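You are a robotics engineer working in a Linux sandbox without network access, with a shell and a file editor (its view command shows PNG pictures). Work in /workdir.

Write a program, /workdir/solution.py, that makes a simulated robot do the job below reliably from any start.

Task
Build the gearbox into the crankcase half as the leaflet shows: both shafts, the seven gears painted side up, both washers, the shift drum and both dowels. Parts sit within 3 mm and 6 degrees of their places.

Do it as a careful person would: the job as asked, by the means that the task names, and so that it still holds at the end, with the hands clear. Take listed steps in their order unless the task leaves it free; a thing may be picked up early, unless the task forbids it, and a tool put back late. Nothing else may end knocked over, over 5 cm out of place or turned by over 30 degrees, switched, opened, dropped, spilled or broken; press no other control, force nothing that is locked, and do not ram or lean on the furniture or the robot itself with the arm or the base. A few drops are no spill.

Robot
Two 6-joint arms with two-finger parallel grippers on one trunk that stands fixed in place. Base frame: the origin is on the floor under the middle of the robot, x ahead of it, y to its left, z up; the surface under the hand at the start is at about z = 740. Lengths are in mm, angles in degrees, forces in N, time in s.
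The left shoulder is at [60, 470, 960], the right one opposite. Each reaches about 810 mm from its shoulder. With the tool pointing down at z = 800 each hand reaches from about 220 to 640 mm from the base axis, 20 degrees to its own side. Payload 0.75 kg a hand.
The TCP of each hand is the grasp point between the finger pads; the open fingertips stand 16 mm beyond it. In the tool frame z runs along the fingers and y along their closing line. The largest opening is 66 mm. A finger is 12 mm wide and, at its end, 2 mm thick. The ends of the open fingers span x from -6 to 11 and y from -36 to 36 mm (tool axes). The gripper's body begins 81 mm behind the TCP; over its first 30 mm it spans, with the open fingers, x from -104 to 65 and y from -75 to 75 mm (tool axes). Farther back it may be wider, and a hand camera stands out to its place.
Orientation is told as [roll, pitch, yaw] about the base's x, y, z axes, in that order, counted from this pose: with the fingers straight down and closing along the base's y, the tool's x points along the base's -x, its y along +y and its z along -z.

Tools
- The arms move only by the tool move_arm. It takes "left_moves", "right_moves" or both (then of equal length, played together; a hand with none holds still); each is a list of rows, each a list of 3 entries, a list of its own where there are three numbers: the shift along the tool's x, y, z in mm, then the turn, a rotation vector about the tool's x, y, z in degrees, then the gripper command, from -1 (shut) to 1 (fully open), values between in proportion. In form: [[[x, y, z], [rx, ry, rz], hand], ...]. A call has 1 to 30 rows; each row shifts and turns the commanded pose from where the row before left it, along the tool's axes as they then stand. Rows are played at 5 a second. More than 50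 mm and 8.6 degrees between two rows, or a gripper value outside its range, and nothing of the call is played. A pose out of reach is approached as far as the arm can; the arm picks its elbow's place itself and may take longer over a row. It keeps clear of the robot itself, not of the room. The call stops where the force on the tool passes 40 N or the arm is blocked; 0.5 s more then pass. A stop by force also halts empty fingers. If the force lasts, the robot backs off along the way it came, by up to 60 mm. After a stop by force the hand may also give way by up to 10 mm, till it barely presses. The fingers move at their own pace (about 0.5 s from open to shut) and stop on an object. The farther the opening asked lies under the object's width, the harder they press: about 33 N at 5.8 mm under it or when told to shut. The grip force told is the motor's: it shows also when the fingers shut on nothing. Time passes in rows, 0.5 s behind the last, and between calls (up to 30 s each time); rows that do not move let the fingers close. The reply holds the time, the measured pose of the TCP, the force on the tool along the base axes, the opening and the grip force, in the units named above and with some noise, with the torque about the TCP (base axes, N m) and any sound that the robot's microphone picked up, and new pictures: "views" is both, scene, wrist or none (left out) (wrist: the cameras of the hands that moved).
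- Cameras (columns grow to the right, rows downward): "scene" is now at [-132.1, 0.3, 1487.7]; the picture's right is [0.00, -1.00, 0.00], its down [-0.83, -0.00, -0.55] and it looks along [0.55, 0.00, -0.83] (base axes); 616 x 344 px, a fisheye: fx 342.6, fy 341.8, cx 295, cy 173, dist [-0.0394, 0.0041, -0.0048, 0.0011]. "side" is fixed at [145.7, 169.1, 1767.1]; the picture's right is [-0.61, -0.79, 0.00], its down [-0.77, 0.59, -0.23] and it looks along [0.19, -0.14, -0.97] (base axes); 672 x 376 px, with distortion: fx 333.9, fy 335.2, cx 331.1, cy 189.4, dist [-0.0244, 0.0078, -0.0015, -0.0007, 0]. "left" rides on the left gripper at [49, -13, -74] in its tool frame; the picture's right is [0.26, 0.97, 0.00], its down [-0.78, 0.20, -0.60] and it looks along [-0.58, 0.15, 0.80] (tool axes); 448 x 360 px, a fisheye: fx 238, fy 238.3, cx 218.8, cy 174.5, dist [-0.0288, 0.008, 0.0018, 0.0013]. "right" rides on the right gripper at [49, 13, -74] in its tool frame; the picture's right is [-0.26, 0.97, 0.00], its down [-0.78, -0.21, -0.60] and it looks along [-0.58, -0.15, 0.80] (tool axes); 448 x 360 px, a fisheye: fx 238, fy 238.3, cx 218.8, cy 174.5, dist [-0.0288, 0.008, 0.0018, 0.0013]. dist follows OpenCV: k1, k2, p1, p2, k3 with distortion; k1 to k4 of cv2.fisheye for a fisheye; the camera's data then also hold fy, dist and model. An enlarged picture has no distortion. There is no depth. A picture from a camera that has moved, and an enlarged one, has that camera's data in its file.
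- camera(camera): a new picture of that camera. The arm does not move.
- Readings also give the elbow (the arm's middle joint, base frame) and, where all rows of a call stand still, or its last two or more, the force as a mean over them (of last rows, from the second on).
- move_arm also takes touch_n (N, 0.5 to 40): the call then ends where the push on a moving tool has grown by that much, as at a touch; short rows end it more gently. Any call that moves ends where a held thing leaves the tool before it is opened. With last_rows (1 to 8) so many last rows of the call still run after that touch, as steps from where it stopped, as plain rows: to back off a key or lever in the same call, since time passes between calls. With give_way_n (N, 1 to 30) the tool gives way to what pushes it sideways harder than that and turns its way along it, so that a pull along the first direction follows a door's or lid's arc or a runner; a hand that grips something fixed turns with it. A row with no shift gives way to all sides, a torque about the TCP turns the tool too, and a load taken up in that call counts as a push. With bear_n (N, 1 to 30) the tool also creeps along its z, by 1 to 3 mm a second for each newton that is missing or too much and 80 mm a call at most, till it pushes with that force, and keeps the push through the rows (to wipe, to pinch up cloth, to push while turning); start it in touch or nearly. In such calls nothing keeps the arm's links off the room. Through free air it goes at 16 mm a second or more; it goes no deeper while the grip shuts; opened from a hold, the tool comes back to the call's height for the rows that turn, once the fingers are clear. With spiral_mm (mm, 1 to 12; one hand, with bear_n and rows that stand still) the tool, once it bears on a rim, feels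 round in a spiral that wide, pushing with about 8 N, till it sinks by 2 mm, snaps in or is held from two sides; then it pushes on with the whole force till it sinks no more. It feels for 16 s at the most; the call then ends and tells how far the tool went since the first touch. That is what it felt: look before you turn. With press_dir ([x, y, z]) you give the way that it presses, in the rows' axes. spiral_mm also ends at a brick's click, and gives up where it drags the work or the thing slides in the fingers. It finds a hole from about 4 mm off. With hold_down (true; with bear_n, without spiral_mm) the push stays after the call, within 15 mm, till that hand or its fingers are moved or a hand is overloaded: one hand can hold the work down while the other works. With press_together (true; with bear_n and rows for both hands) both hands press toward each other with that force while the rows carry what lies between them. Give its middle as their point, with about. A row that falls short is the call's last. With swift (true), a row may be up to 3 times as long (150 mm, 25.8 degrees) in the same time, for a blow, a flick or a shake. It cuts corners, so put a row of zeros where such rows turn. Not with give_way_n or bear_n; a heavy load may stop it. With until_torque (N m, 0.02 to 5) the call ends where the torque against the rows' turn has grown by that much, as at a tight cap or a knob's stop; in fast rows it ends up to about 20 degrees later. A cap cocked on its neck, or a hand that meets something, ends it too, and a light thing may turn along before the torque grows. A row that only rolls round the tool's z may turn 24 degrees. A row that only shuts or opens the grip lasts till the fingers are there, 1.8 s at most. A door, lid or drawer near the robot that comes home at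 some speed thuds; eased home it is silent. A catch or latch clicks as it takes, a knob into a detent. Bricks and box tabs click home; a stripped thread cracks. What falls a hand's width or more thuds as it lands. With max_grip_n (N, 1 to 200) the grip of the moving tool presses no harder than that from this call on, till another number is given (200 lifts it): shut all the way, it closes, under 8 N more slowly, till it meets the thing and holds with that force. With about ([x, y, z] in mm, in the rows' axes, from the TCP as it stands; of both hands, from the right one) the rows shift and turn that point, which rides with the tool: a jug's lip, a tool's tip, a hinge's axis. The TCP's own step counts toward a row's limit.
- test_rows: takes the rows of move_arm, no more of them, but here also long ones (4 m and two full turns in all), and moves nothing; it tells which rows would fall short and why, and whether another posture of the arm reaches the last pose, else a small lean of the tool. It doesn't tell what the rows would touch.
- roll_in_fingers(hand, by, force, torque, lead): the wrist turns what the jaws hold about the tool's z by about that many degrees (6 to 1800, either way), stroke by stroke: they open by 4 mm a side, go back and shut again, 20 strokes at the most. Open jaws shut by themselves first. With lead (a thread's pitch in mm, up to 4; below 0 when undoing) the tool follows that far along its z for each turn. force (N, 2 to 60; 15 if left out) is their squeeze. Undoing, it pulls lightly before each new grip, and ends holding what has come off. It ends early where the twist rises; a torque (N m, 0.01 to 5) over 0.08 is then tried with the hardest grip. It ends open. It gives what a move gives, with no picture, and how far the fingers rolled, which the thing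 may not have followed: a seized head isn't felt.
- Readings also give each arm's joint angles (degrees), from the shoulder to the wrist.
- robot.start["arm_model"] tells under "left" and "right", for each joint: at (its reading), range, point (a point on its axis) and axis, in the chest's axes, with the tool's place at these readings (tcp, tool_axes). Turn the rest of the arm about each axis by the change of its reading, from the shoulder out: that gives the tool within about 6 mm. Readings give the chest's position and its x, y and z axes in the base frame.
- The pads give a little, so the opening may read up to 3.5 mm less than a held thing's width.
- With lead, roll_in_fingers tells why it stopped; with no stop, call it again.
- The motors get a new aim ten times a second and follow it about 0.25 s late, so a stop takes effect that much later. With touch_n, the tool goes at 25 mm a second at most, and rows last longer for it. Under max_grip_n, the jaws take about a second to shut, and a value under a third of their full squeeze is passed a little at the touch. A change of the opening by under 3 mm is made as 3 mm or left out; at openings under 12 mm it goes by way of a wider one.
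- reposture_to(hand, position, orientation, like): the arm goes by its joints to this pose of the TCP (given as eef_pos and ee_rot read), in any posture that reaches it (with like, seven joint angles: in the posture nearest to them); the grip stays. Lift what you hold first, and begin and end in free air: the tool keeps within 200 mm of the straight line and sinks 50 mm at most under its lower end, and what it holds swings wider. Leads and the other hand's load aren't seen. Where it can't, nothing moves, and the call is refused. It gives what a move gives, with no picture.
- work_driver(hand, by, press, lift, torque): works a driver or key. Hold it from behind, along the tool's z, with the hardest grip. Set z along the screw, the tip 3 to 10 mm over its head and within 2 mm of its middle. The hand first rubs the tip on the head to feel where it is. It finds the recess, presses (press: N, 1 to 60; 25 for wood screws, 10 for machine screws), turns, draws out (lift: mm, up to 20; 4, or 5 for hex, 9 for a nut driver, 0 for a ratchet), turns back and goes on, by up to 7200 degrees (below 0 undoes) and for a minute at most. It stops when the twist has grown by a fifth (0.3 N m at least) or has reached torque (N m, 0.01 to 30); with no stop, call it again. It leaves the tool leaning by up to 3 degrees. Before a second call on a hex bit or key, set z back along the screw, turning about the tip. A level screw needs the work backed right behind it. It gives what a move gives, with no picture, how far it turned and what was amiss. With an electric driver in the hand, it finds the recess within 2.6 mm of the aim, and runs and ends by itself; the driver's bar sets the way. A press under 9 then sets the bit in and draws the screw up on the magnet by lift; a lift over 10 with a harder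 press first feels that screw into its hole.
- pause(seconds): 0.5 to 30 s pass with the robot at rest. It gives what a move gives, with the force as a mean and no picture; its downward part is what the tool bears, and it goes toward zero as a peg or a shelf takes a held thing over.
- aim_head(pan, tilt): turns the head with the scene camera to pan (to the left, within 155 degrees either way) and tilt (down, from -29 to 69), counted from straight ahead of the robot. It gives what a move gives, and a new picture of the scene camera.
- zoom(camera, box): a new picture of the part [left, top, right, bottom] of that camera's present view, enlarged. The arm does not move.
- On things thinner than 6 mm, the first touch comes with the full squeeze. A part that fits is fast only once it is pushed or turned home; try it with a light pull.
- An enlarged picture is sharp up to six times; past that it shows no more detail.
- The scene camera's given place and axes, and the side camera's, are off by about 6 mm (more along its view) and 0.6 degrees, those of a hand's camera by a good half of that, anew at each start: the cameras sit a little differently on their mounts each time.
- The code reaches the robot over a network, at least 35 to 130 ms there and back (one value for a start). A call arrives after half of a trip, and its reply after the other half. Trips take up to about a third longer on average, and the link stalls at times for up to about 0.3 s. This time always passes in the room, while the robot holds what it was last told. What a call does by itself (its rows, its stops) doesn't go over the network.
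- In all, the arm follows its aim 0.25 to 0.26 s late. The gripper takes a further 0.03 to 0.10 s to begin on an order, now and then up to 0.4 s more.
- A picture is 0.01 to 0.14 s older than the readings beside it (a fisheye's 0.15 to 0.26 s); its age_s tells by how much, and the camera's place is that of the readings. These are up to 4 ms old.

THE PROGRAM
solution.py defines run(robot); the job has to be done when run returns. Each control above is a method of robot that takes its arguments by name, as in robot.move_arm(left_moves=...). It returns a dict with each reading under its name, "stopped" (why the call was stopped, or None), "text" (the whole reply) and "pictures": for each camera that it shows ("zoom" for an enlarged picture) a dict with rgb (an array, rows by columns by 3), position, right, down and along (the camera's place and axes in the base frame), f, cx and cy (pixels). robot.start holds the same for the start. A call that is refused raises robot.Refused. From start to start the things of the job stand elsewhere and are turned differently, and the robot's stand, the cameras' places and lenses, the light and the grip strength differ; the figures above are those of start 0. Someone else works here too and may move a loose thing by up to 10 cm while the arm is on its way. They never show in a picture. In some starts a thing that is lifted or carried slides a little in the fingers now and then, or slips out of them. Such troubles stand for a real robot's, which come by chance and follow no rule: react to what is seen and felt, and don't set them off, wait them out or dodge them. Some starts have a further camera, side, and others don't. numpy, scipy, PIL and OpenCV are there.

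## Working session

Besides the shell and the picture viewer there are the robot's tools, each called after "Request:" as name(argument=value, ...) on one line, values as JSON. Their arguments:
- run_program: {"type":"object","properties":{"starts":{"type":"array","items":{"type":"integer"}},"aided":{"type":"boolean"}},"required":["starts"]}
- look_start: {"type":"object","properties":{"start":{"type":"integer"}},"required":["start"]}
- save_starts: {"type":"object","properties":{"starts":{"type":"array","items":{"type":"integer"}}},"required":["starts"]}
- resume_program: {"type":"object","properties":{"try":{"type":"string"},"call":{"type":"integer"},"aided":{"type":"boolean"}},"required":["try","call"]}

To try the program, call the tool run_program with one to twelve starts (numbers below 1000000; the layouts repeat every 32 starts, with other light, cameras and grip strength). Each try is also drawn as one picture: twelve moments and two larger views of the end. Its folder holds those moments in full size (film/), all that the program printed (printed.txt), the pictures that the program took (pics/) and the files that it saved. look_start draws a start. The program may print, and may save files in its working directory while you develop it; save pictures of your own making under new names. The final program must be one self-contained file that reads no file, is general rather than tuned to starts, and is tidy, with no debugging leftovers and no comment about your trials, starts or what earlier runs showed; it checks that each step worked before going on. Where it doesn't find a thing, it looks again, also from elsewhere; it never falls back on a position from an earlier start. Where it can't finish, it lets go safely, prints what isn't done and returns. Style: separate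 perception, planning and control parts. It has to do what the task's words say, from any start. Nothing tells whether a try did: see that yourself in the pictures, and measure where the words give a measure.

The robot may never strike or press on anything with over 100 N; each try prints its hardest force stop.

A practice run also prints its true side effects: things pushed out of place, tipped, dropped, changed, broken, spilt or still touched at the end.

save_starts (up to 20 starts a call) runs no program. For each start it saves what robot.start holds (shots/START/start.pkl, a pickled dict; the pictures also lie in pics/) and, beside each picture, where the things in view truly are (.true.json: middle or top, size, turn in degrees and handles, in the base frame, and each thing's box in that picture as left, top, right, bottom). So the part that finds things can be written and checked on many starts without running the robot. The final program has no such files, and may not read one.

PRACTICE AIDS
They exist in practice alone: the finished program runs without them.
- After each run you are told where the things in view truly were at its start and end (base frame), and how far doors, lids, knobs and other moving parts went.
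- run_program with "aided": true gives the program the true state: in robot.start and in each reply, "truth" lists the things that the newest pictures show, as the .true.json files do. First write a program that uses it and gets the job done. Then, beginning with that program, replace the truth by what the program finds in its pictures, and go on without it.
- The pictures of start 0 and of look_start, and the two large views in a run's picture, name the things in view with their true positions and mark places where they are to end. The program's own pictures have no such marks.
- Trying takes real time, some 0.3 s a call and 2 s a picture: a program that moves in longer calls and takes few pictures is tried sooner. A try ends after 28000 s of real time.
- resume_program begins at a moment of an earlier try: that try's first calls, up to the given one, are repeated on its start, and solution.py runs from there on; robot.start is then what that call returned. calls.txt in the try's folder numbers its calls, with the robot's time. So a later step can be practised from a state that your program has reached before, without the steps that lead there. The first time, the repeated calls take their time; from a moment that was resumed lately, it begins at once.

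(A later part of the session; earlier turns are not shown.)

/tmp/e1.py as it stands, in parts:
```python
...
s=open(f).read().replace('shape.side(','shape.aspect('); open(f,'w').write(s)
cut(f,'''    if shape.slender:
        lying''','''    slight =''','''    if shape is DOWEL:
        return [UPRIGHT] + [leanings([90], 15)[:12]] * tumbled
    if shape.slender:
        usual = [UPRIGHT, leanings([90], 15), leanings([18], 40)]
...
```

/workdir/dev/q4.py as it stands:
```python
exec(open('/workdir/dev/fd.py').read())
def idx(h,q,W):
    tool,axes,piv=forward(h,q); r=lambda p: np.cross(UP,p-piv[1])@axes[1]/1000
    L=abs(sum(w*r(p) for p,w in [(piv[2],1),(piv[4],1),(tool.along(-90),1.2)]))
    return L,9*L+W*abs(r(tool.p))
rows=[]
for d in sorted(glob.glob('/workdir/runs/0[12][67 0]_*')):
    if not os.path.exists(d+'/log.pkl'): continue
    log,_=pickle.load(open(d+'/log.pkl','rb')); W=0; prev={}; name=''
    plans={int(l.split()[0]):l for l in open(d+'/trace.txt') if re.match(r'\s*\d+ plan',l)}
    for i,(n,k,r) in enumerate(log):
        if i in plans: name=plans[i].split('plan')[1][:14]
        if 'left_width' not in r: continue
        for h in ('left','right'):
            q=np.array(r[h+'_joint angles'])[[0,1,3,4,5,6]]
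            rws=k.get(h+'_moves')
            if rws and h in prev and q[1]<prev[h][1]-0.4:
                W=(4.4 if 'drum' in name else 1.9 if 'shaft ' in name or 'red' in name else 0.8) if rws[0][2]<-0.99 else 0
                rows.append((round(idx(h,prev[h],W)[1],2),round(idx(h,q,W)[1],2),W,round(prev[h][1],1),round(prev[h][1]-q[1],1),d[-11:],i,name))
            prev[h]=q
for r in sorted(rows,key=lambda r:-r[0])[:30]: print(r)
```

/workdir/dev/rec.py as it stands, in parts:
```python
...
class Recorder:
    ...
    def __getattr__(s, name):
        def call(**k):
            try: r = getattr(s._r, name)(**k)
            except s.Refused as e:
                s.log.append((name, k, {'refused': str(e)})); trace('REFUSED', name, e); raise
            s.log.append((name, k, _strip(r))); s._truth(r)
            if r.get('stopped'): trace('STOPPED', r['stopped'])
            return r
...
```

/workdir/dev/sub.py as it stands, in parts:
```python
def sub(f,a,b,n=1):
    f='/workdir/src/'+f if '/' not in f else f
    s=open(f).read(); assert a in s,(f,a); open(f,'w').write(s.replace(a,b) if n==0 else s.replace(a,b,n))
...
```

```bash
cd /workdir; cat src/30_perception.py src/32_partfit.py
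```

```text
# ======================================================================================
# Perception
# ======================================================================================

def sample(image, pixels):
    """The image's values at these (column, row) places, interpolated."""
    flat = pixels.reshape(-1, 2).astype(np.float32)
    padded = np.vstack([flat, np.zeros((1024 - len(flat) % 1024, 2), np.float32)]).reshape(-1, 1024, 2)
    values = cv2.remap(image, padded, None, cv2.INTER_LINEAR, borderMode=cv2.BORDER_CONSTANT)
    return values.reshape((-1,) + image.shape[2:])[:len(flat)].reshape(pixels.shape[:-1] + image.shape[2:])


def stated_pose(picture):
    """The camera's pose in the base frame, as the robot states it."""
    u, _, vt = np.linalg.svd(np.column_stack([picture["right"], picture["down"], picture["along"]]))
    return Pose(picture["position"], u @ vt)


def edge_strength(slope, contrast):
    """How much of a change of colour goes the expected way."""
    signed = np.maximum(*((slope * contrast[..., k, :]).sum(-1) for k in (0, 1)))
    return np.where(contrast.any((-2, -1)), signed, norm(slope, axis=-1))


class View:
    """A picture, plain (fisheye) or enlarged (no distortion), and the pose it was taken from."""

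    def __init__(self, picture, pose, balance=1.0, blockers=()):
        self.rgb = (picture["rgb"] * balance).astype(np.float32)
        self.hsv = cv2.cvtColor(cv2.GaussianBlur(self.rgb, (0, 0), 0.6), cv2.COLOR_RGB2HSV)
        self.rgb *= 170 / max(np.percentile(self.rgb[::4, ::4].mean(2), 97), 90)
        self.pose = pose
        self.blockers = list(blockers)
        self.focal = np.array([picture["f"], picture.get("fy", picture["f"])])
        self.centre = np.array([picture["cx"], picture["cy"]])
        self.fisheye = picture["dist"] if picture.get("model") == "fisheye" else None
        self.size = np.array(self.rgb.shape[1::-1])
        self.slopes, self.tints = {}, {}

    def stretch(self, angle):
        return np.polyval([*self.fisheye[::-1], 1], angle * angle)

    def pixels(self, local):
        """Where points in the camera's own frame appear."""
        if self.fisheye is None:
            return local[..., :2] / np.maximum(local[..., 2:], 1e-3) * self.focal + self.centre
        off_axis = np.hypot(local[..., 0], local[..., 1]) + 1e-9
        angle = np.arctan2(off_axis, local[..., 2])
        return local[..., :2] * (angle * self.stretch(angle) / off_axis)[..., None] * self.focal + self.centre

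    def project(self, points):
        return self.pixels(self.pose.local(points))

    def rays(self, pixels):
        flat = (np.asarray(pixels, float) - self.centre) / self.focal
        if self.fisheye is None:
            return unit(np.concatenate([flat, np.ones_like(flat[..., :1])], -1)) @ self.pose.R.T
        angle = bent = norm(flat, axis=-1, keepdims=True)
        for _ in range(8):
            angle = bent / self.stretch(angle)
        return np.concatenate([unit(flat) * np.sin(angle), np.cos(angle)], -1) @ self.pose.R.T

    def on_level(self, pixels, z):
        rays = self.rays(pixels)
        return self.pose.p + rays * ((z - self.pose.p[2]) / rays[..., 2])[..., None]

    def framed(self, points, border=4):
        local = self.pose.local(points)
        pixels = self.pixels(local)
        inside = ((pixels > border) & (pixels < self.size - 1 - border)).all(-1)
        return inside & (local[..., 2] > 0.55 * norm(local, axis=-1))

    def sees(self, points):
        seen = self.framed(points)
        for blocker in self.blockers:
            seen[seen] = ~blocker.hides(points[seen], self.pose.p)
        return seen

    def scale(self, point):
        """Pixels a millimetre at this point."""
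        return self.focal[0] / norm(point - self.pose.p)

    def normals(self, edges):
        """Where the edge points appear, and the direction across each edge in the picture."""
        pixels = self.project(edges.points)
        tangent = self.project(edges.points + edges.tangents * 0.1) - pixels
        across = self.project(edges.points + edges.across * 0.1) - pixels
        normal = unit(tangent[:, ::-1] * [-1, 1])
        return pixels, normal * np.where((normal * across).sum(1) < 0, -1, 1)[:, None]

    def edge_offsets(self, pixels, normal, contrast, reach):
        """How far along its normal each edge lies from where it is expected, and whether it shows."""
        steps = np.arange(-reach - 1.5, reach + 1.6, 0.5)
        line = pixels[:, None] + normal[:, None] * steps[:, None]
        sideways = (normal[:, ::-1] * [-1, 1])[:, None]
        colours = sum(sample(self.rgb, line + sideways * k) for k in (-1, 0, 1)) / 3
        slope = gaussian_filter1d(colours, 1.3, axis=1, order=1) * 2 / math.sqrt(3)
        strength = edge_strength(slope, contrast[:, None])
        inner = strength[:, 1:-1]
        peaks = (inner > strength[:, :-2]) & (inner >= strength[:, 2:])
        merit = np.where(peaks, np.minimum(inner, 20) * np.exp(-0.7 * (steps[1:-1] / reach) ** 2), 0)
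        best, rows = merit.argmax(1) + 1, np.arange(len(pixels))
        before, top, after = (strength[rows, best + k] for k in (-1, 0, 1))
        offsets = steps[best] + 0.25 * (before - after) / np.minimum(before - 2 * top + after, -1e-6)
        return offsets, (merit.max(1) > 0) & (top > 3.5) & (np.abs(offsets) <= reach)

    def tint(self, colours):
        """A picture that is 1 where one of these colours shows, else 0."""
        if colours not in self.tints:
            self.tints[colours] = np.any([colour.shows(self.hsv) for colour in colours], 0).astype(np.float32)
        return self.tints[colours]

    def agreement(self, pixels, normal, contrast, blur):
        """From 0 to 1, how well the picture shows edges with these normals at these places."""
        if blur not in self.slopes:
            smooth = cv2.GaussianBlur(self.rgb, (0, 0), blur)
            self.slopes[blur] = [cv2.Sobel(smooth, cv2.CV_32F, dx, 1 - dx) for dx in (1, 0)]
        right, down = (sample(slope, pixels) for slope in self.slopes[blur])
        x, y = normal.T.astype(np.float32)[..., None]
        across, along = right * x + down * y, down * x - right * y
        strength = np.maximum(edge_strength(across, unit(contrast).astype(np.float32)), 0)
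        askew = norm(along, axis=-1) * np.sqrt(strength / (norm(across, axis=-1) + 1e-3))
        return (strength / (np.hypot(strength, askew) + 45 / blur)) ** 2


@dataclass
class Fit:
    """A pose that was fitted to pictures, and how many of the expected edge points agree."""
    pose: Pose
    information: np.ndarray
    matched: int
    expected: int

    @property
    def share(self):
        return self.matched / (self.expected + 8)

    @property
    def evidence(self):
        return self.matched - 0.3 * (self.expected - self.matched)


def stiffness(*spreads):
    return np.diag(1 / np.square(np.array(spreads, float)))


def align(views, outline, guess, prior, reaches):
    """Moves a thing from the guessed pose till its edges meet those in the pictures.

    outline(view, pose) gives the thing's edges that the view can see. prior is the information
    matrix of the guess, and reaches are the search widths of the rounds, in pixels."""
    pose, information, matched, expected = guess, np.zeros((6, 6)), 0, 0
    for reach in reaches:
        rows, misses, expected = [np.zeros((0, 6))], [np.zeros(0)], 0
        for view in views:
            edges = outline(view, pose)
            if len(edges) < 3:
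                continue
            coarseness = np.clip(view.scale(pose.p if norm(pose.p - view.pose.p) > 1 else CASE_MIDDLE) / 2.5, 1, 2)
            pixels, normal = view.normals(edges)
            offsets, found = view.edge_offsets(pixels, normal, edges.contrast, reach * coarseness)
            gain = np.column_stack([((view.project(edges.points + step) - pixels) * normal).sum(1) / 0.05
                                    for step in np.eye(3) * 0.05])
            rows.append(np.hstack([gain, np.cross(edges.points - pose.p, gain) * RAD])[found] / coarseness)
            misses.append(offsets[found] / coarseness)
            expected += len(edges)
        rows, misses = np.vstack(rows), np.concatenate(misses)
        change, pull = np.zeros(6), prior @ pose.change_to(guess)
        for width in (0.8, 0.6, 0.4, 0.4, 0.4):
            weights = 2.5 / (1 + ((misses - rows @ change) / (reach * width)) ** 2) ** 2
            information = rows.T @ (rows * weights[:, None])
            change = np.linalg.solve(information + prior, rows.T @ (weights * misses) + pull)
        pose = pose.nudged(change)
        matched = int((np.abs(misses - rows @ change) < 0.8).sum())
    return Fit(pose, information, matched, expected)


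def distinct_best(scores, places, spacing, count):
    """Indices of the best scores whose places lie at least `spacing` apart."""
    chosen, scores = [], np.array(scores, float)
    while len(chosen) < count and np.isfinite(scores.max(initial=-np.inf)):
        chosen.append(scores.argmax())
        scores[norm(places - places[chosen[-1]], axis=1) < spacing] = -np.inf
    return chosen


def locate_camera(views, prior, reaches=(5, 3, 2, 2)):
    """The true pose of the camera that took these views, from the crankcase's edges in them."""
    camera = views[0].pose
    edges = Edges.join([CASE_EDGES])
    seen = {id(view): edges[view.sees(edges.points)].placed(Pose(-camera.p)) for view in views}
    fit = align(views, lambda view, pose: seen[id(view)].placed(pose), Pose(camera.p), prior, reaches)
    fit.pose = Pose(camera.p) @ fit.pose.inverse() @ camera
    return fit


def box_round(view, points, least):
    """A square of the picture, within its frame, that holds these points."""
    pixels = view.project(points)
    low, high = pixels.min(0), pixels.max(0)
    half = min(max((high - low).max() / 2 + 6, least), view.size.min() / 2 - 1)
    middle = np.clip((low + high) / 2, half, view.size - 1 - half)
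    return [int(v) for v in (*(middle - half), *(middle + half))]


def white_balance(view):
    """The gains of red, green and blue that give the crankcase's floor its usual grey."""
    floor = grid([-45, -30, 30, 45], [-60, -40, -20, 0], [CASE_FLOOR_Z])
    floor = floor[view.sees(floor)]
    if len(floor) < 4:
        return np.ones(3)
    colours = sample(cv2.blur(view.rgb, (3, 3)), view.project(floor)) + 1
    return np.array([1.05, 1, 0.95]) / np.median(colours / colours[:, 1:2], 0)


def search_camera(view, prior):
    """Like locate_camera, for a camera that may be turned by several degrees."""
    camera = view.pose
    edges = CASE_EDGES[view.sees(CASE_EDGES.points)][::2]
    if len(edges) < 20:
        return Fit(camera, np.zeros((6, 6)), 0, 0)
    turns = grid(np.arange(-8, 8.1, 0.8), np.arange(-8, 8.1, 0.8), np.arange(-8, 8.1, 2))
    matrices = Rotation.from_rotvec(turns, degrees=True).as_matrix()
    pixels = view.pixels(camera.local(edges.points) @ matrices)
    scores = view.agreement(pixels, view.normals(edges)[1], edges.contrast, 1.5).sum(1)
    fits = []
    for k in distinct_best(scores, turns[:, :2], 1.5, 4):
        view.pose = Pose(camera.p, camera.R @ matrices[k])
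        for reaches in ((8, 6, 4), (4, 3, 2, 2)):
            fit = locate_camera([view], prior, reaches)
            view.pose = fit.pose
        fits.append(fit)
    view.pose = camera
    return max(fits, key=lambda fit: fit.matched)


def find_case(view):
    """The bench frame in the base frame, from a view whose pose is given in the base frame."""
    step, camera = 2.5, view.pose
    xs, ys = np.arange(150, 900, step), np.arange(-600, 600, step)
    pixels = view.project(grid(xs, ys, [RIM_Z])).reshape(len(xs), len(ys), 2)
    plan = cv2.GaussianBlur(sample(view.rgb.mean(2), pixels), (0, 0), 1.2)
    slopes = np.stack([cv2.Sobel(plan, cv2.CV_32F, k, 1 - k) for k in (0, 1)])
    slopes /= norm(slopes, axis=0) + 40
    rim = CASE_EDGES[CASE_EDGES.points[:, 2] > RIM_Z - 1]
    scores, places = [], []
    for yaw in range(0, 360, 4):
        edges = rim.placed(Pose(R=about_z(yaw)))
        kernels = np.zeros((2, 121, 121), np.float32)
        i, j = np.round(edges.points[:, :2] / step).astype(int).T + 60
        kernels[:, i, j] = (edges.across[:, :2] * np.sign(edges.contrast[:, 0, :1])).T
        score = sum(cv2.filter2D(s, -1, k, borderType=cv2.BORDER_CONSTANT) for s, k in zip(slopes, kernels))
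        i, j = np.unravel_index(score.argmax(), score.shape)
        scores.append(score[i, j])
        places.append((xs[i], ys[j], yaw))
    fits = []
    for k in distinct_best(scores, np.array(places), 6, 6):
        guess = Pose((*places[k][:2], 0), about_z(places[k][2]))
        fits.append(align([view], lambda v, pose: CASE_EDGES.placed(pose), guess,
                          stiffness(30, 30, 0.01, 0.001, 0.001, 5), (4, 3, 2, 1.5, 1.5)))
    return max(fits, key=lambda fit: fit.matched)


class ArmModel:
    """Where an arm's tool and camera truly are for given joint readings.

    It learns 17 numbers from pictures of the crankcase: the joints' offsets, the place and lean
    of the arm's foot, and the camera's seat on the gripper."""
    PRIOR = stiffness(*[2.5] * 6, 15, 15, 4, 0.3, 0.3, 4, 4, 4, 0.4, 0.4, 0.4)
    SCATTER = np.array([0.35, 0.35, 0.35, 0.08, 0.08, 0.08])

    def __init__(self, hand, base, mount):
        self.hand, self.stated_mount = hand, mount
        self.stated_foot = base @ Pose(shoulder(hand))
        self.sightings = []
        self.fingers = Pose()
        self.covariance = np.linalg.inv(self.PRIOR)
        self.adopt(np.zeros(17))

    def adopt(self, numbers):
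        self.numbers, self.offsets = numbers, numbers[:6]
        self.foot = self.stated_foot.nudged(np.append(numbers[6:11], 0))
        self.base = self.foot @ Pose(-shoulder(self.hand))
        self.mount = self.stated_mount.nudged(numbers[11:])

    def gripper(self, q):
        return self.base @ forward(self.hand, q + self.offsets)[0]

    def tool(self, q):
        return self.gripper(q) @ self.fingers

    def camera(self, q):
        return self.gripper(q) @ self.mount

    def joints(self, tool):
        return inverse(self.hand, self.base.inverse() @ tool @ self.fingers.inverse()) - self.offsets

    def jacobian(self, q, point):
        """How a point that rides with the tool moves and turns for a degree of each joint."""
        _, axes, pivots = forward(self.hand, q + self.offsets)
        axes = axes @ self.base.R.T
        return np.hstack([np.cross(axes, point - self.base.apply(pivots)) * RAD, axes]).T

    def sensitivity(self, q):
        tool = self.gripper(q)
        eye = tool.apply(self.mount.p)
        level = np.eye(3)[:2]
        lean = np.hstack([np.cross(level, eye - self.foot.p) * RAD, level]).T
        return np.hstack([self.jacobian(q, eye), np.eye(6)[:, :3], lean, np.kron(np.eye(2), tool.R)])

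    def doubt(self, q):
        """Covariance of the camera's predicted pose."""
        H = self.sensitivity(q)
        return H @ self.covariance @ H.T + np.diag(self.SCATTER**2) * 4

    def learn(self, q, fit):
        """Takes in a sighting. Those from postures near the newest one count most."""
        self.sightings.append((q, fit))
        weights = []
        for q_then, seen in self.sightings:
            scatter = np.diag((self.SCATTER * min(1, 0.2 + np.abs(q_then - q).max() / 12)) ** 2)
            weights.append(np.linalg.solve(np.eye(6) + seen.information @ scatter, seen.information))
        for _ in range(3 if len(self.sightings) < 12 else 1):
            normal, pull = self.PRIOR.copy(), -self.PRIOR @ self.numbers
            for (q_then, seen), weight in zip(self.sightings, weights):
                H, miss = self.sensitivity(q_then), self.camera(q_then).change_to(seen.pose)
                if len(self.sightings) >= 12 and q_then is not q:
                    weight = weight / (1 + miss @ weight @ miss / 60)
                normal += H.T @ weight @ H
                pull += H.T @ weight @ miss
            self.covariance = np.linalg.inv(normal)
            self.adopt(self.numbers + self.covariance @ pull)


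def visible_edges(shape, view, pose):
    edges = shape.edges(pose.local(view.pose.p), view.scale(pose.p)).placed(pose)
    return edges[view.sees(edges.points)]


def part_prior(pose, pivot, axes, shifts, tilts):
    """Information about a part's pose: spreads along and about these axes, round a pivot."""
    lever = pivot - pose.p
    carry = np.eye(6)
    carry[:3, 3:] = np.cross(np.eye(3), lever).T * RAD
    own = np.kron(np.eye(2), axes.T) @ carry
    spin = np.concatenate([np.zeros(3), pose.axis])
    return own.T @ stiffness(*shifts, *tilts) @ own + np.outer(spin, spin) * 4


def fit_part(views, shape, guess, prior, reaches=(4, 3, 2, 1.5, 1.5)):
    return align(views, lambda view, pose: visible_edges(shape, view, pose), guess, prior, reaches)


def likely_poses(view, shape, poses, spacing, count):
    """Those of these poses, which must differ little as seen from the camera, that look best."""
    places, turns = np.array([pose.p for pose in poses]), np.array([pose.R for pose in poses])
    centre = poses[norm(places - places.mean(0), axis=1).argmin()]
    edges = shape.edges(centre.local(view.pose.p), view.scale(centre.p))
    normal = view.normals(edges.placed(centre))[1]
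    points = edges.points @ turns.transpose(0, 2, 1) + places[:, None]
    blur = float(np.clip(round(view.scale(centre.p) * spacing * 0.7), 1, 9))
    seen = view.sees(centre.apply(edges.points))
    scores = (view.agreement(view.project(points), normal, edges.contrast, blur) * seen).sum(1)
    ends = np.hstack([places, places + turns[:, :, 2] * shape.length])
    return [poses[k] for k in distinct_best(scores, ends, 3 * spacing, count)]


def lies(shape, pose):
    """Whether the part is on its side."""
    return abs(pose.axis[2]) < (0.3 if shape.slender else 0.1)


def measure_resting(views, shape, guess, span):
    """The pose of a part that rests within `span` of the guess, at about its height and tilt."""
    level, on_mat = abs(guess.axis[2]) > 0.999, guess.apply(shape.hull)[:, 2].min() < MAT_Z + 2
    tilt = 0.3 if level and on_mat else 1.5 if level or shape.length > 50 else 4
    lift = 0.5 if level and on_mat else 1.0 if level or on_mat else 2.5
    if lies(shape, guess):
        tilt, lift = (0.1, 0.05) if on_mat else (0.5, 0.2)
    spacing = max(0.7, span / 16)
    shifts = np.arange(-round(span / spacing), round(span / spacing) + 1) * spacing
    poses = [guess.shifted(shift) for shift in grid(shifts, shifts, [0])]
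    fits = []
    for pose in likely_poses(views[0], shape, poses, spacing, 3):
        prior = part_prior(pose, pose.apply(shape.middle), np.eye(3), (5, 5, lift), (tilt, tilt, 5))
        fits.append(fit_part(views, shape, pose, prior))
    return max(fits, key=lambda fit: fit.share)


def measure_seated(views, shape, seat):
    """The pose of a part in or on this seat. It may have stuck on its way down."""
    fits = []
    poses = [seat.pose.raised(height) for height in np.arange(-2, seat.depth + 3)]
    for pose in [seat.pose] + likely_poses(views[0], shape, poses, 1.0, 2):
        prior = part_prior(pose, pose.p, np.eye(3), (0.7, 0.7, 2), (1, 1, 5))
        fits.append(fit_part(views, shape, pose, prior))
    return max(fits, key=lambda fit: fit.share + 0.1 * (fit is fits[0]))


def slid_poses(view, shape, tool, guess, slack, swings=(0,)):
    """The likely poses of a held part that may have slid by the slack and turned by one of the swings."""
    steps, grip = np.linspace(-1, 1, 11), Pose(tool.apply(PINCH), tool.R)
    lever = max(shape.length / 2, shape.radius)
    changes = grid(steps * slack, [0], steps * slack, steps[::2] * min(slack / lever / RAD, 6))
    held, likely = grip.inverse() @ guess, [guess]
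    for swung in swings:
        poses = [grip @ Pose(change[:3], about_y(swung + change[3])) @ held for change in changes]
        likely += likely_poses(view, shape, poses, slack / 5, 3 if swung == 0 else 1)
    return likely


def measure_held(view, shape, tool, guess, starts):
    """The pose of a part between the fingers, fitted from these starts. The nearer the guess, the likelier."""
    def worth(fit):
        moved = norm(fit.pose.apply(shape.hull) - guess.apply(shape.hull), axis=1).max()
        return fit.evidence - min(8, (moved / 2) ** 2) - angle_between(fit.pose.axis, guess.axis) / 4

    priors = [part_prior(pose, tool.apply(PINCH), tool.R, (2, 0.8, 2), (0.5, 3, 0.5)) for pose in starts]
    return max((fit_part([view], shape, pose, prior) for pose, prior in zip(starts, priors)), key=worth)
```

```bash
cd /workdir; cat src/34_finder.py; cat dev/p4.py dev/fd.py
```

```text
@dataclass(eq=False)
class Sighting:
    """A pose in which a view seems to show a part. The merit runs from 0 to 1."""
    pose: Pose
    merit: float


def leanings(tilts, step=30):
    """Turns of a part whose axis leans by each of these angles, in directions all round."""
    return [about_z(way) @ about_y(tilt) for tilt in tilts for way in range(0, 360 if tilt % 180 else 1, step)]


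UPRIGHT = leanings([0])


def resting_turns(shape, tumbled):
    """Groups of the turns in which a part is looked for. One that may have tumbled can lie any way."""
    if shape is DOWEL:
        return [UPRIGHT] + [leanings([90], 15)[:12]] * tumbled
    if shape.slender:
        usual = [UPRIGHT, leanings([90], 15), leanings([18], 40)]
        if not tumbled:
            return usual if shape is DRUM else []
        return usual + [leanings([40, 60, 75], 20), leanings([105, 120], 20)]
    slight = [UPRIGHT, leanings([17, 30], 40)]
    if not tumbled:
        return slight if shape is WASHER else [UPRIGHT]
    turned_over = [leanings([180]), leanings([90, 110, 130], 24), leanings([150, 165], 40)]
    return slight + [leanings([50, 70], 24)] + turned_over * (shape is not WASHER)


def lowered(relief, shape, R, places):
    """Where a part with this turn comes to rest when its middle is lowered over these places.

    Also tells whether it would stay so: one that leans must be propped up beyond its middle."""
    hull = (shape.hull - shape.middle) @ R.T
    hull = hull[np.argsort(hull[:, 2])]
    underside = hull[np.unique(np.round(hull[:, :2] / 5) @ [1, 1000], return_index=True)[1]]
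    points = places[:, None] * [1, 1, 0] + underside
    heights = (relief.height(points, -2) - underside[:, 2]).max(1)
    steady = np.ones(len(places), bool)
    if 0.3 < abs(R[2, 2]) < 0.99:
        beyond = underside[:, :2] @ underside[0, :2] < 0
        steady = (relief.height(points[:, beyond], 3) - underside[beyond, 2]).max(1) > heights - 2.5
    return places * [1, 1, 0] + UP * heights[:, None] - R @ shape.middle, steady


def settled(relief, shape, pose):
    """A part that is on its side takes the tilt at which its middle is lowest. Others stay as they are."""
    if not lies(shape, pose):
        return pose
    level, middle = unit(np.cross(UP, pose.axis)), pose.apply(shape.middle)
    turns = [turn(level * tilt) @ pose.R for tilt in np.arange(-10, 10.1, 0.5)]
    poses = [Pose(lowered(relief, shape, R, middle[None])[0][0], R) for R in turns]
    return min(poses, key=lambda pose: pose.apply(shape.middle)[2])


def wariness(pose):
    """How much it speaks against a part that its colour goes on round it; the crankcase is of steel too."""
    return 0.3 if pose.p[2] > BOARD_Z + 15 else 0.7


def sweep(view, relief, shape, R, places, spacing):
    """The part's origins, with this turn, over places near one another, and how well the view shows each."""
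    origins, steady = lowered(relief, shape, R, places)
    origins = origins[steady]
    if len(origins) == 0:
        return origins, np.zeros(0)
    middle = Pose(np.median(origins, 0), R)
    eye = middle.local(view.pose.p)
    side = shape.aspect(eye)

    def share(points):
        return sample(view.tint(side.colours), view.project(origins[:, None] + points @ R.T)).sum(1) / max(len(points), 1)

    scores = share(side.marks_seen(eye))
    origins, scores = origins[scores > 0.4], scores[scores > 0.4]
    edges = shape.features(eye) if len(origins) else []
    if len(edges) < 3:
        return origins[:0], scores[:0]
    edges = edges[::max(1, len(edges) // 45)]
    normal = view.normals(edges.placed(middle))[1]
    blur = int(np.clip(round(view.scale(middle.p) * spacing * 0.5), 1, 5))
    agreement = view.agreement(view.project(origins[:, None] + edges.points @ R.T), normal, edges.contrast, blur)
    return origins, (scores - wariness(middle) * share(shape.halo(eye))) * all_round(agreement, normal)


def all_round(values, normal):
    """The mean of these values of edge points, made less if the edges that face some way fall behind."""
    weights = np.maximum(normal @ circle(6)[:, :2].T, 0) ** 4
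    weights = weights[:, weights.sum(0) > 1]
    return 0.65 * values.mean(-1) + 0.35 * (values @ (weights / weights.sum(0))).min(-1, initial=1)


def candidates(view, relief, shape, turns, places, spacing):
    """The few poses in which the view most likely shows the part, resting over one of these places."""
    side = shape.aspect(turns[0][2] * 1000)
    height = (side.marks @ turns[0][2]).mean() - (shape.hull @ turns[0][2]).min()
    spots = places * [1, 1, 0] + UP * (relief.height(places, -2) + height)[:, None]
    spots = spots[view.framed(spots)]
    if len(spots) == 0:
        return []
    window = int(2.4 * norm(side.marks[:, :2], axis=1).max() * view.scale(spots.mean(0))) + 1
    filled = sample(cv2.blur(view.tint(side.colours), (window, window)), view.project(spots))
    spots = spots[filled > (0.15 if shape.bore else 0.45)]
    spots = spots[view.sees(spots + UP * shape.length / 5)]
    cell_of = np.floor(spots[:, :2] / 50) @ [1, 1000]
    scores, poses = [], []
    for cell in np.unique(cell_of):
        for R in turns:
            origins, score = sweep(view, relief, shape, R, spots[cell_of == cell], spacing)
            for k in distinct_best(score, origins, 6, 2):
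                scores.append(score[k])
                poses.append(Pose(origins[k], R))
    ends = np.array([[*pose.p, *pose.along(max(shape.length, 20))] for pose in poses])
    chosen = distinct_best(scores, ends, 7, 3) + distinct_best(scores, ends, max(20, shape.length * 0.8), 3)
    return [poses[k] for k in dict.fromkeys(chosen)]


def sharpened(view, relief, shape, pose):
    """The best pose near this one, for a part that lies or leans."""
    places = pose.apply(shape.middle) + grid(range(-5, 6), range(-5, 6), [0])
    level, best = unit(np.cross(UP, pose.axis)), (0, pose)
    flat = shape.slender and abs(pose.axis[2]) < 0.2
    for yaw, tilt in grid([-6, -3, 0, 3, 6], [0]) if flat else grid(np.array([-8, 0, 8]) / norm(pose.axis[:2]) ** 0.5, [-5, 0, 5]):
        R = about_z(yaw) @ turn(level * tilt) @ pose.R
        origins, scores = sweep(view, relief, shape, R, places, 1)
        if scores.max(initial=0) > best[0]:
            best = (scores.max(), Pose(origins[scores.argmax()], R))
    return best[1]


def fit_resting(view, relief, shape, pose):
    """Fits the part to the view, keeping it on what it rests on."""
    lean = 0.3 if abs(pose.axis[2]) > 0.999 else 1.5 if shape.length > 50 else 6
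    if lean > 1 and shape is not WASHER:
        pose = settled(relief, shape, sharpened(view, relief, shape, settled(relief, shape, pose)))
    lift, lean = (0.2, 0.3) if lies(shape, pose) else (1, lean)
    for reaches in ((5, 4, 3), (2, 1.5, 1.5)):
        prior = part_prior(pose, pose.apply(shape.middle), np.eye(3), (5, 5, lift), (lean, lean, 6))
        fit = fit_part([view], shape, pose, prior, reaches)
        middle = fit.pose.apply(shape.middle)
        sink = lowered(relief, shape, fit.pose.R, middle[None])[0][0, 2] - fit.pose.p[2]
        pose = fit.pose.shifted((middle - view.pose.p) * np.clip(sink, -4, 4) / (middle - view.pose.p)[2])
    fit.pose = pose
    return fit


def likeness(view, shape, pose):
    """From 0 to 1, how much of the part's edges and colour the view shows in this pose."""
    def share(points, colours, unseen=0.0):
        points = pose.apply(points)
        tints = sample(view.tint(colours), view.project(points[view.sees(points)]))
        return (tints.sum() + unseen) / (len(tints) + 0.1)

    eye = pose.local(view.pose.p)
    side, whole = shape.aspect(eye), shape.features(eye, view.scale(pose.p)).placed(pose)
    edges = whole[view.sees(whole.points)]
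    if len(edges) < 3:
        return 0.0
    pixels, normal = view.normals(edges)
    coarseness = max(1, view.scale(pose.p) / 2.5)
    near = pixels + normal * (np.array([-0.7, 0, 0.7]) * coarseness)[:, None, None]
    agreement = view.agreement(near, normal, edges.contrast, min(2, round(coarseness))).max(0)
    shown = all_round(np.clip((agreement - 0.1) / 0.25, 0, 1), normal) * len(edges)
    colour = share(side.marks_seen(eye), side.colours, 0.04) - wariness(pose) * share(shape.halo(eye), side.colours)
    painted = share(side.band_seen(eye), side.band[2:], 0.05) if side.band else 1.0
    return (shown / (0.3 * len(edges) + 0.7 * len(whole) + 10) * np.clip(colour / 0.7, 0, 1)
            * min(1, 0.4 + painted))


def merit(view, shape, fit):
    """From 0 to 1, how sure it is that the view shows the part as it was fitted."""
    return math.sqrt(fit.share * likeness(view, shape, fit.pose))


def handicap(shape, pose):
    """What is taken off the merit of a pose in which a part seldom comes to rest, or is easily seen amiss.

    A bearing looks like a gear's back, and the white gear's back looks like its front."""
    height, upness = pose.apply(shape.hull)[:, 2].min() - MAT_Z, pose.axis[2]
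    doubt = 0.03 * (abs(upness) < 0.999) + height / 1000
    if not shape.slender and abs(upness) < 0.55:
        doubt += height / 250
    if not shape.slender and upness < -0.2:
        on_bearing = norm(pose.p[:2] - [MAIN_BEARING, COUNTER_BEARING, DRUM_BEARING], axis=1).min() < 7
        doubt += 0.2 if shape is GEARS["white"] or on_bearing else 0.05
    return doubt


def sightings(view, relief, shape, turns, places, spacing):
    """Where the view seems to show a part with one of these turns, resting over one of these places."""
    poses = candidates(view, relief, shape, turns, places, spacing)
    poses += [shape.end_for_end(pose) for pose in poses[:2] if abs(pose.axis[2]) < 0.1 and shape is not DOWEL]
    fits = [fit_resting(view, relief, shape, pose) for pose in poses]
    return [Sighting(fit.pose, merit(view, shape, fit) - handicap(shape, fit.pose)) for fit in fits
            if lowered(relief, shape, fit.pose.R, fit.pose.apply(shape.middle)[None])[1][0]]


def free_holes(relief, shape):
    return [hole for hole in RACK_HOLES.get(shape, []) if relief.height(hole.pose.p, 6) <= RACK_Z + 0.1]


def open_seats(parts, shape):
    """The seats in the crankcase that a part of this shape may have fallen into, and the shafts it may be on."""
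    seats = {}
    for part in parts:
        carrier = part.seat.carrier
        if not part.fitted and (carrier.fitted and shape.bore > 8 if carrier else part.shape is shape):
            seats.setdefault(carrier or part, part.seat)
    return list(seats.values())


def search(views, bench, parts, shape, wanted, tumbled):
    """Sightings of parts of this shape in views that are all from one place, the best first.

    The known parts are left out. wanted(places) tells which places to try. Most parts are
    looked for upright only, unless they may have tumbled."""
    spacing = 1.0 if shape is DOWEL else 3.0 if shape.length > 50 else 2.0
    relief, eye = bench.with_parts(parts), views[0].pose.p
    places = grid(np.arange(*MAT[:2], spacing), np.arange(*MAT[2:], spacing), [0])
    places = places[wanted(places) & (relief.height(places, 2) == bench.height(places, 2))]
    found = []
    for view in views:
        def shown(seats):
            return [seat for seat in seats if wanted(seat.pose.p) and view.framed(seat.pose.apply(shape.middle))]

        for hole in shown(free_holes(relief, shape)):
            found.append(Sighting(hole.pose, merit(view, shape, measure_resting([view], shape, hole.pose, 3))))
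        for seat in shown(open_seats(parts, shape) * tumbled):
            fit = measure_seated([view], shape, seat)
            if shape is not WASHER or fit.pose.p[2] < seat.pose.p[2] + 4:
                found.append(Sighting(fit.pose, merit(view, shape, fit) + 0.1 * bool(seat.carrier)))
        for turns in resting_turns(shape, tumbled):
            found += sightings(view, relief, shape, turns, places, spacing)
    best = []
    for sighting in sorted(found, key=lambda sighting: -sighting.merit):
        ray = sighting.pose.apply(shape.middle) - eye
        if all(norm(np.cross(ray, unit(other.pose.apply(shape.middle) - eye))) > shape.radius * 1.3 for other in best):
            trace("    sighting", round(sighting.merit, 2), sighting.pose.p, sighting.pose.axis) if sighting.merit > 0.3 else None
            best.append(sighting)
    return best


def least_merit(shape):
    """What a sighting of this shape needs to be believed."""
    return {WASHER: 0.58, DOWEL: 0.48, DRUM: 0.35, MAIN_SHAFT: 0.45, GEARS["white"]: 0.66}.get(shape, 0.55)


def find_leaflet(view):
    """The middle of the leaflet's foot, with x across the foot and away from the robot."""
    left, right = np.array([(0, LEAFLET_WIDTH / 2, 3), (0, -LEAFLET_WIDTH / 2, 3)])
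    sides = [Edges.line(end, end + LEAFLET_SLOPE * 0.7, unit(end), -BRIGHTER, 12) for end in (left, right)]
    edges = Edges.join([Edges.line(left, right, -unit(LEAFLET_SLOPE), -BRIGHTER, 30), *sides])
    places = grid(np.arange(70, 330, 5), np.arange(-200, 200, 5), [MAT_Z])
    best = (-1, None)
    for yaw in range(-24, 25, 2):
        turned = edges.placed(Pose(R=about_z(yaw)))
        normal = view.normals(turned.placed(Pose(places.mean(0))))[1]
        scores = view.agreement(view.project(places[:, None] + turned.points), normal, edges.contrast, 1).mean(1)
        if scores.max() > best[0]:
            best = (scores.max(), Pose(places[scores.argmax()], about_z(yaw)))

    def outline(_, pose):
        placed = edges.placed(pose)
        return placed[view.sees(placed.points)]

    return align([view], outline, best[1], stiffness(10, 10, 0.01, 0.001, 0.001, 3), (2, 1.5))
exec(open('/workdir/dev/layouts.py').read())
from multiprocessing import Pool
def one(i):
    O,bench,parts,models=layout(i); out=[]; t0=time.time()
    for part in parts:
        if part.pose is None: out.append(part.name+' ?'); part.pose=part.seat.pose; continue
        txt=''
        for leg in range(3):
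            relief=bench.with_parts([p for p in parts if p is not part]); t1=time.time()
            c=plan_carry(models,relief,part.shape,part.pose,part.seat)
            if c is None: txt+=' NONE'; break
            if c.take.cost>1.5 or c.leave.cost>2.5 or time.time()-t1>6 or c.cost>3.5:
                txt+=f" {c.take.model.hand[0]}{angle_between(c.take.tool.axis,-UP):.0f}/{angle_between(c.leave.tool.axis,-UP):.0f} {c.take.cost:.1f}+{c.leave.cost:.1f}"+(f" [h{c.take.grasp.grip.height} r{c.take.grasp.roll} g{c.take.grasp.cost:.1f}]" if c.take.grasp.cost>=1.5 else '')+('' if c.seat is part.seat else f" via {c.seat.pose.p[:2].round()} ({time.time()-t1:.0f}s)")
            part.pose=c.seat.pose
            if c.seat is part.seat: break
        part.pose=part.seat.pose
        if txt: out.append(part.name.replace(' gear','').replace("shaft's",'')+txt)
    return f'{i} ({time.time()-t0:.0f}s): '+' | '.join(out)
with Pool(2) as P:
    for l in P.imap(one,[int(a) for a in sys.argv[1:]] or range(32)): print(l,flush=True)
"""finder data"""
import sys; sys.path.insert(0,'/workdir/dev')
from off import *
import time
exec(source())
def trace(*a): pass
def data(d):
    log,notes=load(d)
    sc=[n for n in notes if n[1]=='scene'][0]
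    cam=Pose(sc[2],sc[3]); base=Pose(sc[4],sc[5])@Pose(-shoulder('left'))
    bench=Relief.of_surroundings(base,None).with_crankcase()
    truth=[n for n in notes if n[1]=='truth'][0][2]
    T={t['name']:np.array(t['centre']) for t in truth}; O=T['main shaft']*[1,1,0]+[-85,188.8,0]
    for t in truth: t['b']=np.array(t['centre'])-O
    i=[k for k,l in enumerate(log) if l[0]=='aim_head'][0]
    B=white_balance(View(picture(log,i),cam)); scene=View(picture(log,i),cam,B,[bench])
    HB={}
    for n in notes:
        if n[1]=='view' and log[n[0]][1]['camera'] not in HB:
            b=white_balance(View(picture(log,n[0]),Pose(n[3],n[4]),1,[Fingers(Pose(n[5],n[6]),n[7])]))
            if (b!=1).any(): HB[log[n[0]][1]['camera']]=b
    tiles=[View(picture(log,n[0]),cam,B,[bench]) for n in notes if n[1]=='tile']
    hands=[View(picture(log,n[0]),Pose(n[3],n[4]),HB.get(log[n[0]][1]['camera'],1),[Fingers(Pose(n[5],n[6]),n[7]),bench]) for n in notes if n[1]=='view']
    drums=[View(picture(log,n[0]),Pose(n[3],n[4]),HB.get(log[n[0]][1]['camera'],1),[Fingers(Pose(n[5],n[6]),n[7]),bench]) for n in notes if n[1]=='drum']
    return dict(bench=bench,truth=truth,scene=scene,tiles=tiles,hands=hands,drums=drums,base=base)
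RUNS=sorted(glob.glob('/workdir/runs/015_*'),key=lambda d:int(d.split('start')[1]))
NAMES={**{c+' marked gear':GEARS[c] for c in GEARS},'thrust washer':WASHER,'case dowel':DOWEL,'shift drum':DRUM}

def draw(v,shape,pose,label,S=220):
    m=pose.apply(shape.middle); c=v.project(m); r=(max(shape.length/2,shape.radius)+10)*v.scale(m)*1.1
    M=np.array([[S/2/r,0,S/2-c[0]*S/2/r],[0,S/2/r,S/2-c[1]*S/2/r]])
    im=np.clip(cv2.warpAffine(v.rgb,M,(S,S),flags=cv2.INTER_CUBIC),0,255).astype(np.uint8)
    for x,y in v.project(visible_edges(shape,v,pose).points)@M[:,:2].T+M[:,2]: im[int(np.clip(round(y),0,S-1)),int(np.clip(round(x),0,S-1))]=(255,0,255)
    cv2.putText(im,label,(3,14),0,0.5,(255,255,0),1); return im
```

```bash
cd /workdir; cat > /tmp/e.py <<'E'
exec(open('/workdir/dev/sub.py').read())
sub('/workdir/dev/rec.py',"""        def call(**k):
            try:""","""        def call(**k):
            if _time.time() - s.t0 > 3000: raise TimeoutError('dev time cap')
            try:""")
E
python3 /tmp/e.py; cat dev/sub.py; grep -n "plan shift drum" runs/020_start44/trace.txt; cat dev/t.sh; cat dev/layouts.py
```

```text
def sub(f,a,b,n=1):
    f='/workdir/src/'+f if '/' not in f else f
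    s=open(f).read(); assert a in s,(f,a); open(f,'w').write(s.replace(a,b) if n==0 else s.replace(a,b,n))
def cut(f,start,end,new):
    """replaces from start up to (not including) end"""
    f='/workdir/src/'+f if '/' not in f else f; s=open(f).read(); i=s.index(start); j=s.index(end,i+1) if end else len(s)
    open(f,'w').write(s[:i]+new+s[j:])
543: 487 plan shift drum right 2.7 0.6 lean 27 18 44 0.0 ('via', array([-152. ,   -9.5,  757.5]))
#!/bin/bash
# t.sh run start [lo hi]
awk -v lo=${3:-0} -v hi=${4:-99999} '$1+0>=lo && $1+0<=hi' /workdir/runs/$1_start$2/trace.txt | grep -v "  move" | grep -v " look " | cut -c1-${W:-190}
exec(open('/workdir/dev/fd.py').read())
def layout(i):
    T={}
    for f in glob.glob(f'/workdir/shots/{i}/pics/*.true.json'):
        for t in json.load(open(f))['things']: T[(t['name'],tuple(t['centre']))]=t
    if os.path.isdir(f'/workdir/runs/015_start{i}'):
        T={(t['name'],tuple(t['centre'])):t for t in [n for n in load(f'/workdir/runs/015_start{i}')[1] if n[1]=='truth'][0][2]}
    T=list(T.values()); N={t['name']:np.array(t['centre']) for t in T}
    O=N['main shaft']*[1,1,0]+[-85,188.8,0] if 'main shaft' in N else N['countershaft']*[1,1,0]+[-35,238.8,0]
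    base=Pose(-O); bench=Relief.of_surroundings(base,Pose(*pickle.load(open('/workdir/dev/leaf.pkl','rb'))[i])).with_crankcase()
    parts=gearbox(); left=list(T)
    for part in parts:
        key={'gear':part.name.replace(' gear',' marked gear'),'washer':'thrust washer','dowel':'case dowel'}.get(part.name.split()[-1],part.name)
        c=[t for t in left if t['name']==key]
        if not c: continue
        t=max(c,key=lambda t:t['centre'][1]); left.remove(t); m=np.array(t['centre'])-O
        if t['tilt']<3: part.pose=Pose([*m[:2],t['foot_top_z'][0]])
        else:
            opts=[R for R in leanings([t['tilt']],10) if lowered(bench,part.shape,R,m[None])[1][0]]
            R=min(opts,key=lambda R:abs(lowered(bench,part.shape,R,m[None])[0][0,2]+R[2]@part.shape.middle-m[2])) if opts else about_y(t['tilt'])
            if part.shape is DRUM: R={4:about_z(-90),12:about_z(-7),25:about_z(200),14:about_z(90)}[i]@about_y(t['tilt'])
            part.pose=Pose(m-R@part.shape.middle,R)
    models=[ArmModel(h,base,Pose([49,-13*SIDES[h],-74])) for h in SIDES]
    return O,bench,parts,models
```

```bash
cd /workdir; awk '$1+0>=487 && $1+0<=540' runs/020_start44/trace.txt | cut -c1-230 | head -70; python3 dev/q4.py 2>&1 | head -14
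```

```text
 487 seated main shaft's washer 33 36 0.44 [-0.02  0.13  1.01] [-0.01 -0.01  1.  ]
 487 plan shift drum right 2.7 0.6 lean 27 18 44 0.0 ('via', array([-152. ,   -9.5,  757.5]))
 488     move 1 [-196.63  489.24 1044.62] miss [-2.17 -0.44 -2.15] F [7.2 0.8 3.1] lead [ 0.03 -1.34  0.37 -0.06 -0.38  0.24] w 66.0
 491     move 5 [ 148.03 -109.64  830.66] miss [-4.32 -0.12 -3.98] F [3.7 2.8 3.9] lead [ 0.26 -1.1   1.37  0.12 -0.85 -0.03] w 66.0
 492 look right 0 0 [0. 0. 0. 0. 0. 0.]
 493 measure shift drum 55 141 89 175 0.61 [ 100.82 -101.19  759.24] [ 0.99 -0.12  0.01] moved [-0.9  -0.39  2.04]
 494     move 1 [ 143.81 -109.6   808.23] miss [-1.3  -0.85 -2.07] F [3.6 2.7 2.9] lead [ 0.22 -0.72  0.26 -0.05 -0.08  0.08] w 49.0
 495     move 3 [ 142.52 -109.48  782.74] miss [ 0.44 -0.65 -2.63] F [-5.6 -4.4  3.3] lead [-0.03 -0.39 -0.51  0.04 -0.19  0.19] w 49.0
 496     move 1 [ 142.07 -110.74  774.96] miss [0.84 0.58 1.4 ] F [-13.4  -8.1   3.5] lead [-0.07 -0.72 -0.22 -0.04 -0.62  0.1 ] w 49.0
 497     move 1 [ 142.92 -111.03  775.34] miss [0.06 0.91 0.77] F [-18.1 -13.4   2.2] lead [-0.   -0.59 -0.55  0.39  0.   -0.45] w 49.0
 498     move 1 [ 145.26 -107.36  781.79] miss [-2.33 -2.72 -5.47] F [6.1 4.4 0.6] lead [ 0.1  -1.84  0.59  0.21 -0.4  -0.32] w 49.0
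 499     move 1 [ 142.81 -110.1   775.15] miss [ 0.08 -0.02  0.16] F [9.4 5.8 0.2] lead [-0.18 -1.75  0.51  0.33 -0.45 -0.49] w 49.0
 500     move 1 [ 141.66 -111.32  768.79] miss [1.24 1.24 2.36] F [-11.8  -8.5   3.8] lead [-0.01 -0.55 -0.45  0.21 -0.33 -0.21] w 49.0
 500 at part -1.4 [1.29 1.29 1.35] [-11.8  -8.5   3.8]
 501 gripped 34.2 [0.96 0.6  1.25] [-19.5 -11.7   4.1]
 502 STOPPED stopped in row 8 (right hand): the force on the tool passed its limit at 40 N (the readings are from after the stop); the commanded pose is now the measured one
 504     move 16 [ 132.96 -116.76  770.6 ] miss [-284.96   64.28   27.13] F [0.6 0.4 4.9] lead [-0.01 -0.1  -0.01 -0.    0.25  0.04] w 34.2
 504 TROUBLE holding stopped in row 8 (right hand): the force on the tool passed its limit at 40 N (the readings are from after the stop); the commanded pose is now the measured one
 505     move 2 [ 132.86 -116.17  777.06] miss [ 0.09 -0.59  8.54] F [  2.8   1.3 -11.1] lead [-0.01 -4.95 -0.16  0.13 -0.5   0.06] w 34.2
 506 STOPPED stopped in row 9 (right hand): the force on the tool passed its limit at 40 N (the readings are from after the stop); the commanded pose is now the measured one
 508     move 18 [ 116.71 -119.24  786.16] miss [-268.71   66.76   11.56] F [2.1 1.7 0.4] lead [-0.01 -0.73 -0.15 -0.    0.02  0.01] w 34.2
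 508 TROUBLE holding stopped in row 9 (right hand): the force on the tool passed its limit at 40 N (the readings are from after the stop); the commanded pose is now the measured one
 509     move 2 [ 117.53 -118.04  790.97] miss [-0.82 -1.19 10.19] F [ 27.5  19.7 -11.4] lead [ 0.04 -4.92 -0.64  0.03  0.54  0.25] w 34.2
 510 STOPPED stopped in row 7 (right hand): the force on the tool passed its limit at 40 N (the readings are from after the stop); the commanded pose is now the measured one
 512     move 18 [ 102.85 -117.79  804.88] miss [-254.85   65.31   -7.15] F [-10.8  -8.4   2.2] lead [ 0.02 -0.33 -0.27  0.1  -0.05 -0.13] w 34.5
 512 TROUBLE holding stopped in row 7 (right hand): the force on the tool passed its limit at 40 N (the readings are from after the stop); the commanded pose is now the measured one
 513     move 2 [ 100.8  -119.81  805.67] miss [ 2.05  2.02 14.21] F [  5.4   3.3 -11.6] lead [ 0.12 -4.65 -1.76  0.1   0.47  0.24] w 34.2
 514 STOPPED stopped in row 6 (right hand): the force on the tool passed its limit at 40 N (the readings are from after the stop); the commanded pose is now the measured one
 516     move 20 [  88.43 -111.35  823.82] miss [-231.14  143.38  -34.02] F [8.9 5.  3.5] lead [ 0.15 -0.62 -0.05  0.   -0.2   0.01] w 34.2
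 518     move 4 [  83.42 -115.34  843.36] miss [ 4.23  3.14 17.94] F [-8.6 -4.8 -4.1] lead [-0.03  0.14 -5.47 -0.01  2.77  0.44] w 42.2
 519 TROUBLE shift drum stopped in row 6 (right hand): the force on the tool passed its limit at 40 N (the readings are from after the stop); the commanded pose is now the measured one
 519 comb [  47.   -120.    771.46] 492 225 0.16327398318201392 right
 520     move 3 [  46.07 -164.72  923.39] miss [0.01 1.59 2.93] F [17.5 11.3  1.4] lead [-0.03 -2.56 -0.84  0.29  0.3   0.6 ] w 66.0
 521 look right 147 160 [-0.45  3.18  0.24 -0.71 -0.1   0.04]
 522 comb [ 60.91 -29.13 777.13] 133 69 0.7898868326451813 right
 523     move 1 [ 16.61 -98.67 929.56] miss [-0.73 -1.48  2.77] F [14.6 10.9  0.6] lead [ 0.09 -2.97 -0.09 -0.06  0.12  0.22] w 66.0
 524 look right 304 325 [-0.72 -1.04 -0.04  0.28 -0.23  0.02]
 525 comb [ 44.03 -41.35 776.14] 75 37 0.3298133665707413 right
 526     move 1 [ 12.61 -80.3  970.77] miss [ 1.49  1.02 -1.19] F [-14.2 -11.2  -4.5] lead [-0.14 -0.07 -1.34  0.18  0.3  -0.09] w 66.0
 527 look right 313 314 [ 0.32 -1.5   0.04  0.34  0.01 -0.01]
 528 comb [ 44.03 -41.35 776.14] 75 37 0.3505946680709541 right
 529     move 1 [  8.07 -68.96 948.46] miss [ 0.71 -0.49 -2.81] F [-7.5 -8.2 -0.4] lead [-0.01  0.16 -1.4   0.11  0.25  0.19] w 66.0
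 530 look right 279 290 [-0.59 -0.89  0.31  0.13 -0.1   0.05]
 532     move 1 [-203.58 -564.33 1045.58] miss [ 0.03  1.79 -0.82] F [ 8.3 -1.4  3.5] lead [ 0.41 -0.96 -0.08 -0.2   0.13  0.43] w 66.0
 538 comb [103.63 -39.8  754.52] 255 98 0.7521225396440017 left
(np.float64(17.55), np.float64(17.48), 4.4, np.float64(63.7), np.float64(0.4), '020_start44', 510, ' shift drum ri')
(np.float64(17.44), np.float64(17.43), 4.4, np.float64(63.7), np.float64(0.6), '020_start44', 514, ' shift drum ri')
(np.float64(16.99), np.float64(16.96), 4.4, np.float64(57.2), np.float64(0.4), '020_start37', 517, ' shift drum ri')
(np.float64(16.96), np.float64(16.91), 4.4, np.float64(56.8), np.float64(0.8), '020_start37', 518, ' shift drum ri')
(np.float64(16.87), np.float64(16.85), 4.4, np.float64(55.2), np.float64(0.4), '/016_start2', 492, ' shift drum ri')
(np.float64(16.85), np.float64(16.81), 4.4, np.float64(54.9), np.float64(0.6), '/016_start2', 510, ' shift drum ri')
(np.float64(16.83), np.float64(16.79), 4.4, np.float64(54.6), np.float64(0.6), '/016_start2', 494, ' shift drum ri')
(np.float64(16.81), np.float64(16.76), 4.4, np.float64(54.3), np.float64(0.7), '/016_start2', 511, ' shift drum ri')
(np.float64(16.78), np.float64(16.73), 4.4, np.float64(53.8), np.float64(0.5), '/016_start2', 496, ' shift drum ri')
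(np.float64(16.77), np.float64(16.72), 4.4, np.float64(53.6), np.float64(0.7), '/016_start2', 461, ' shift drum ri')
(np.float64(16.75), np.float64(16.7), 4.4, np.float64(53.4), np.float64(0.6), '/016_start2', 513, ' shift drum ri')
(np.float64(16.73), np.float64(16.69), 4.4, np.float64(53.1), np.float64(0.5), '/016_start2', 498, ' shift drum ri')
(np.float64(16.72), np.float64(16.66), 4.4, np.float64(52.9), np.float64(0.5), '/016_start2', 472, ' shift drum ri')
(np.float64(16.7), np.float64(15.22), 4.4, np.float64(52.4), np.float64(5.3), '/016_start2', 516, ' shift drum ri')
```

```bash
cd /workdir; ls runs/020_start44 runs/020_start44/film; cat runs/020_start44/printed.txt
```

```text
runs/020_start44:
calls.txt
film
film.png
log.pkl
pics
printed.txt
solution.py
trace.txt

runs/020_start44/film:
00_0s.png
01_36s.png
02_83s.png
03_109s.png
04_147s.png
05_205s.png
06_255s.png
07_365s.png
08_456s.png
09_564s.png
10_796s.png
11_879s.png
red gear: the fingers did not close on it
shift drum: stopped in row 6 (right hand): the force on the tool passed its limit at 40 N (the readings are from after the stop); the commanded pose is now the measured one
shift drum: it is nowhere to be seen
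Not fitted: shift drum, left dowel, right dowel
calls 576 real 818 cpu 151
```

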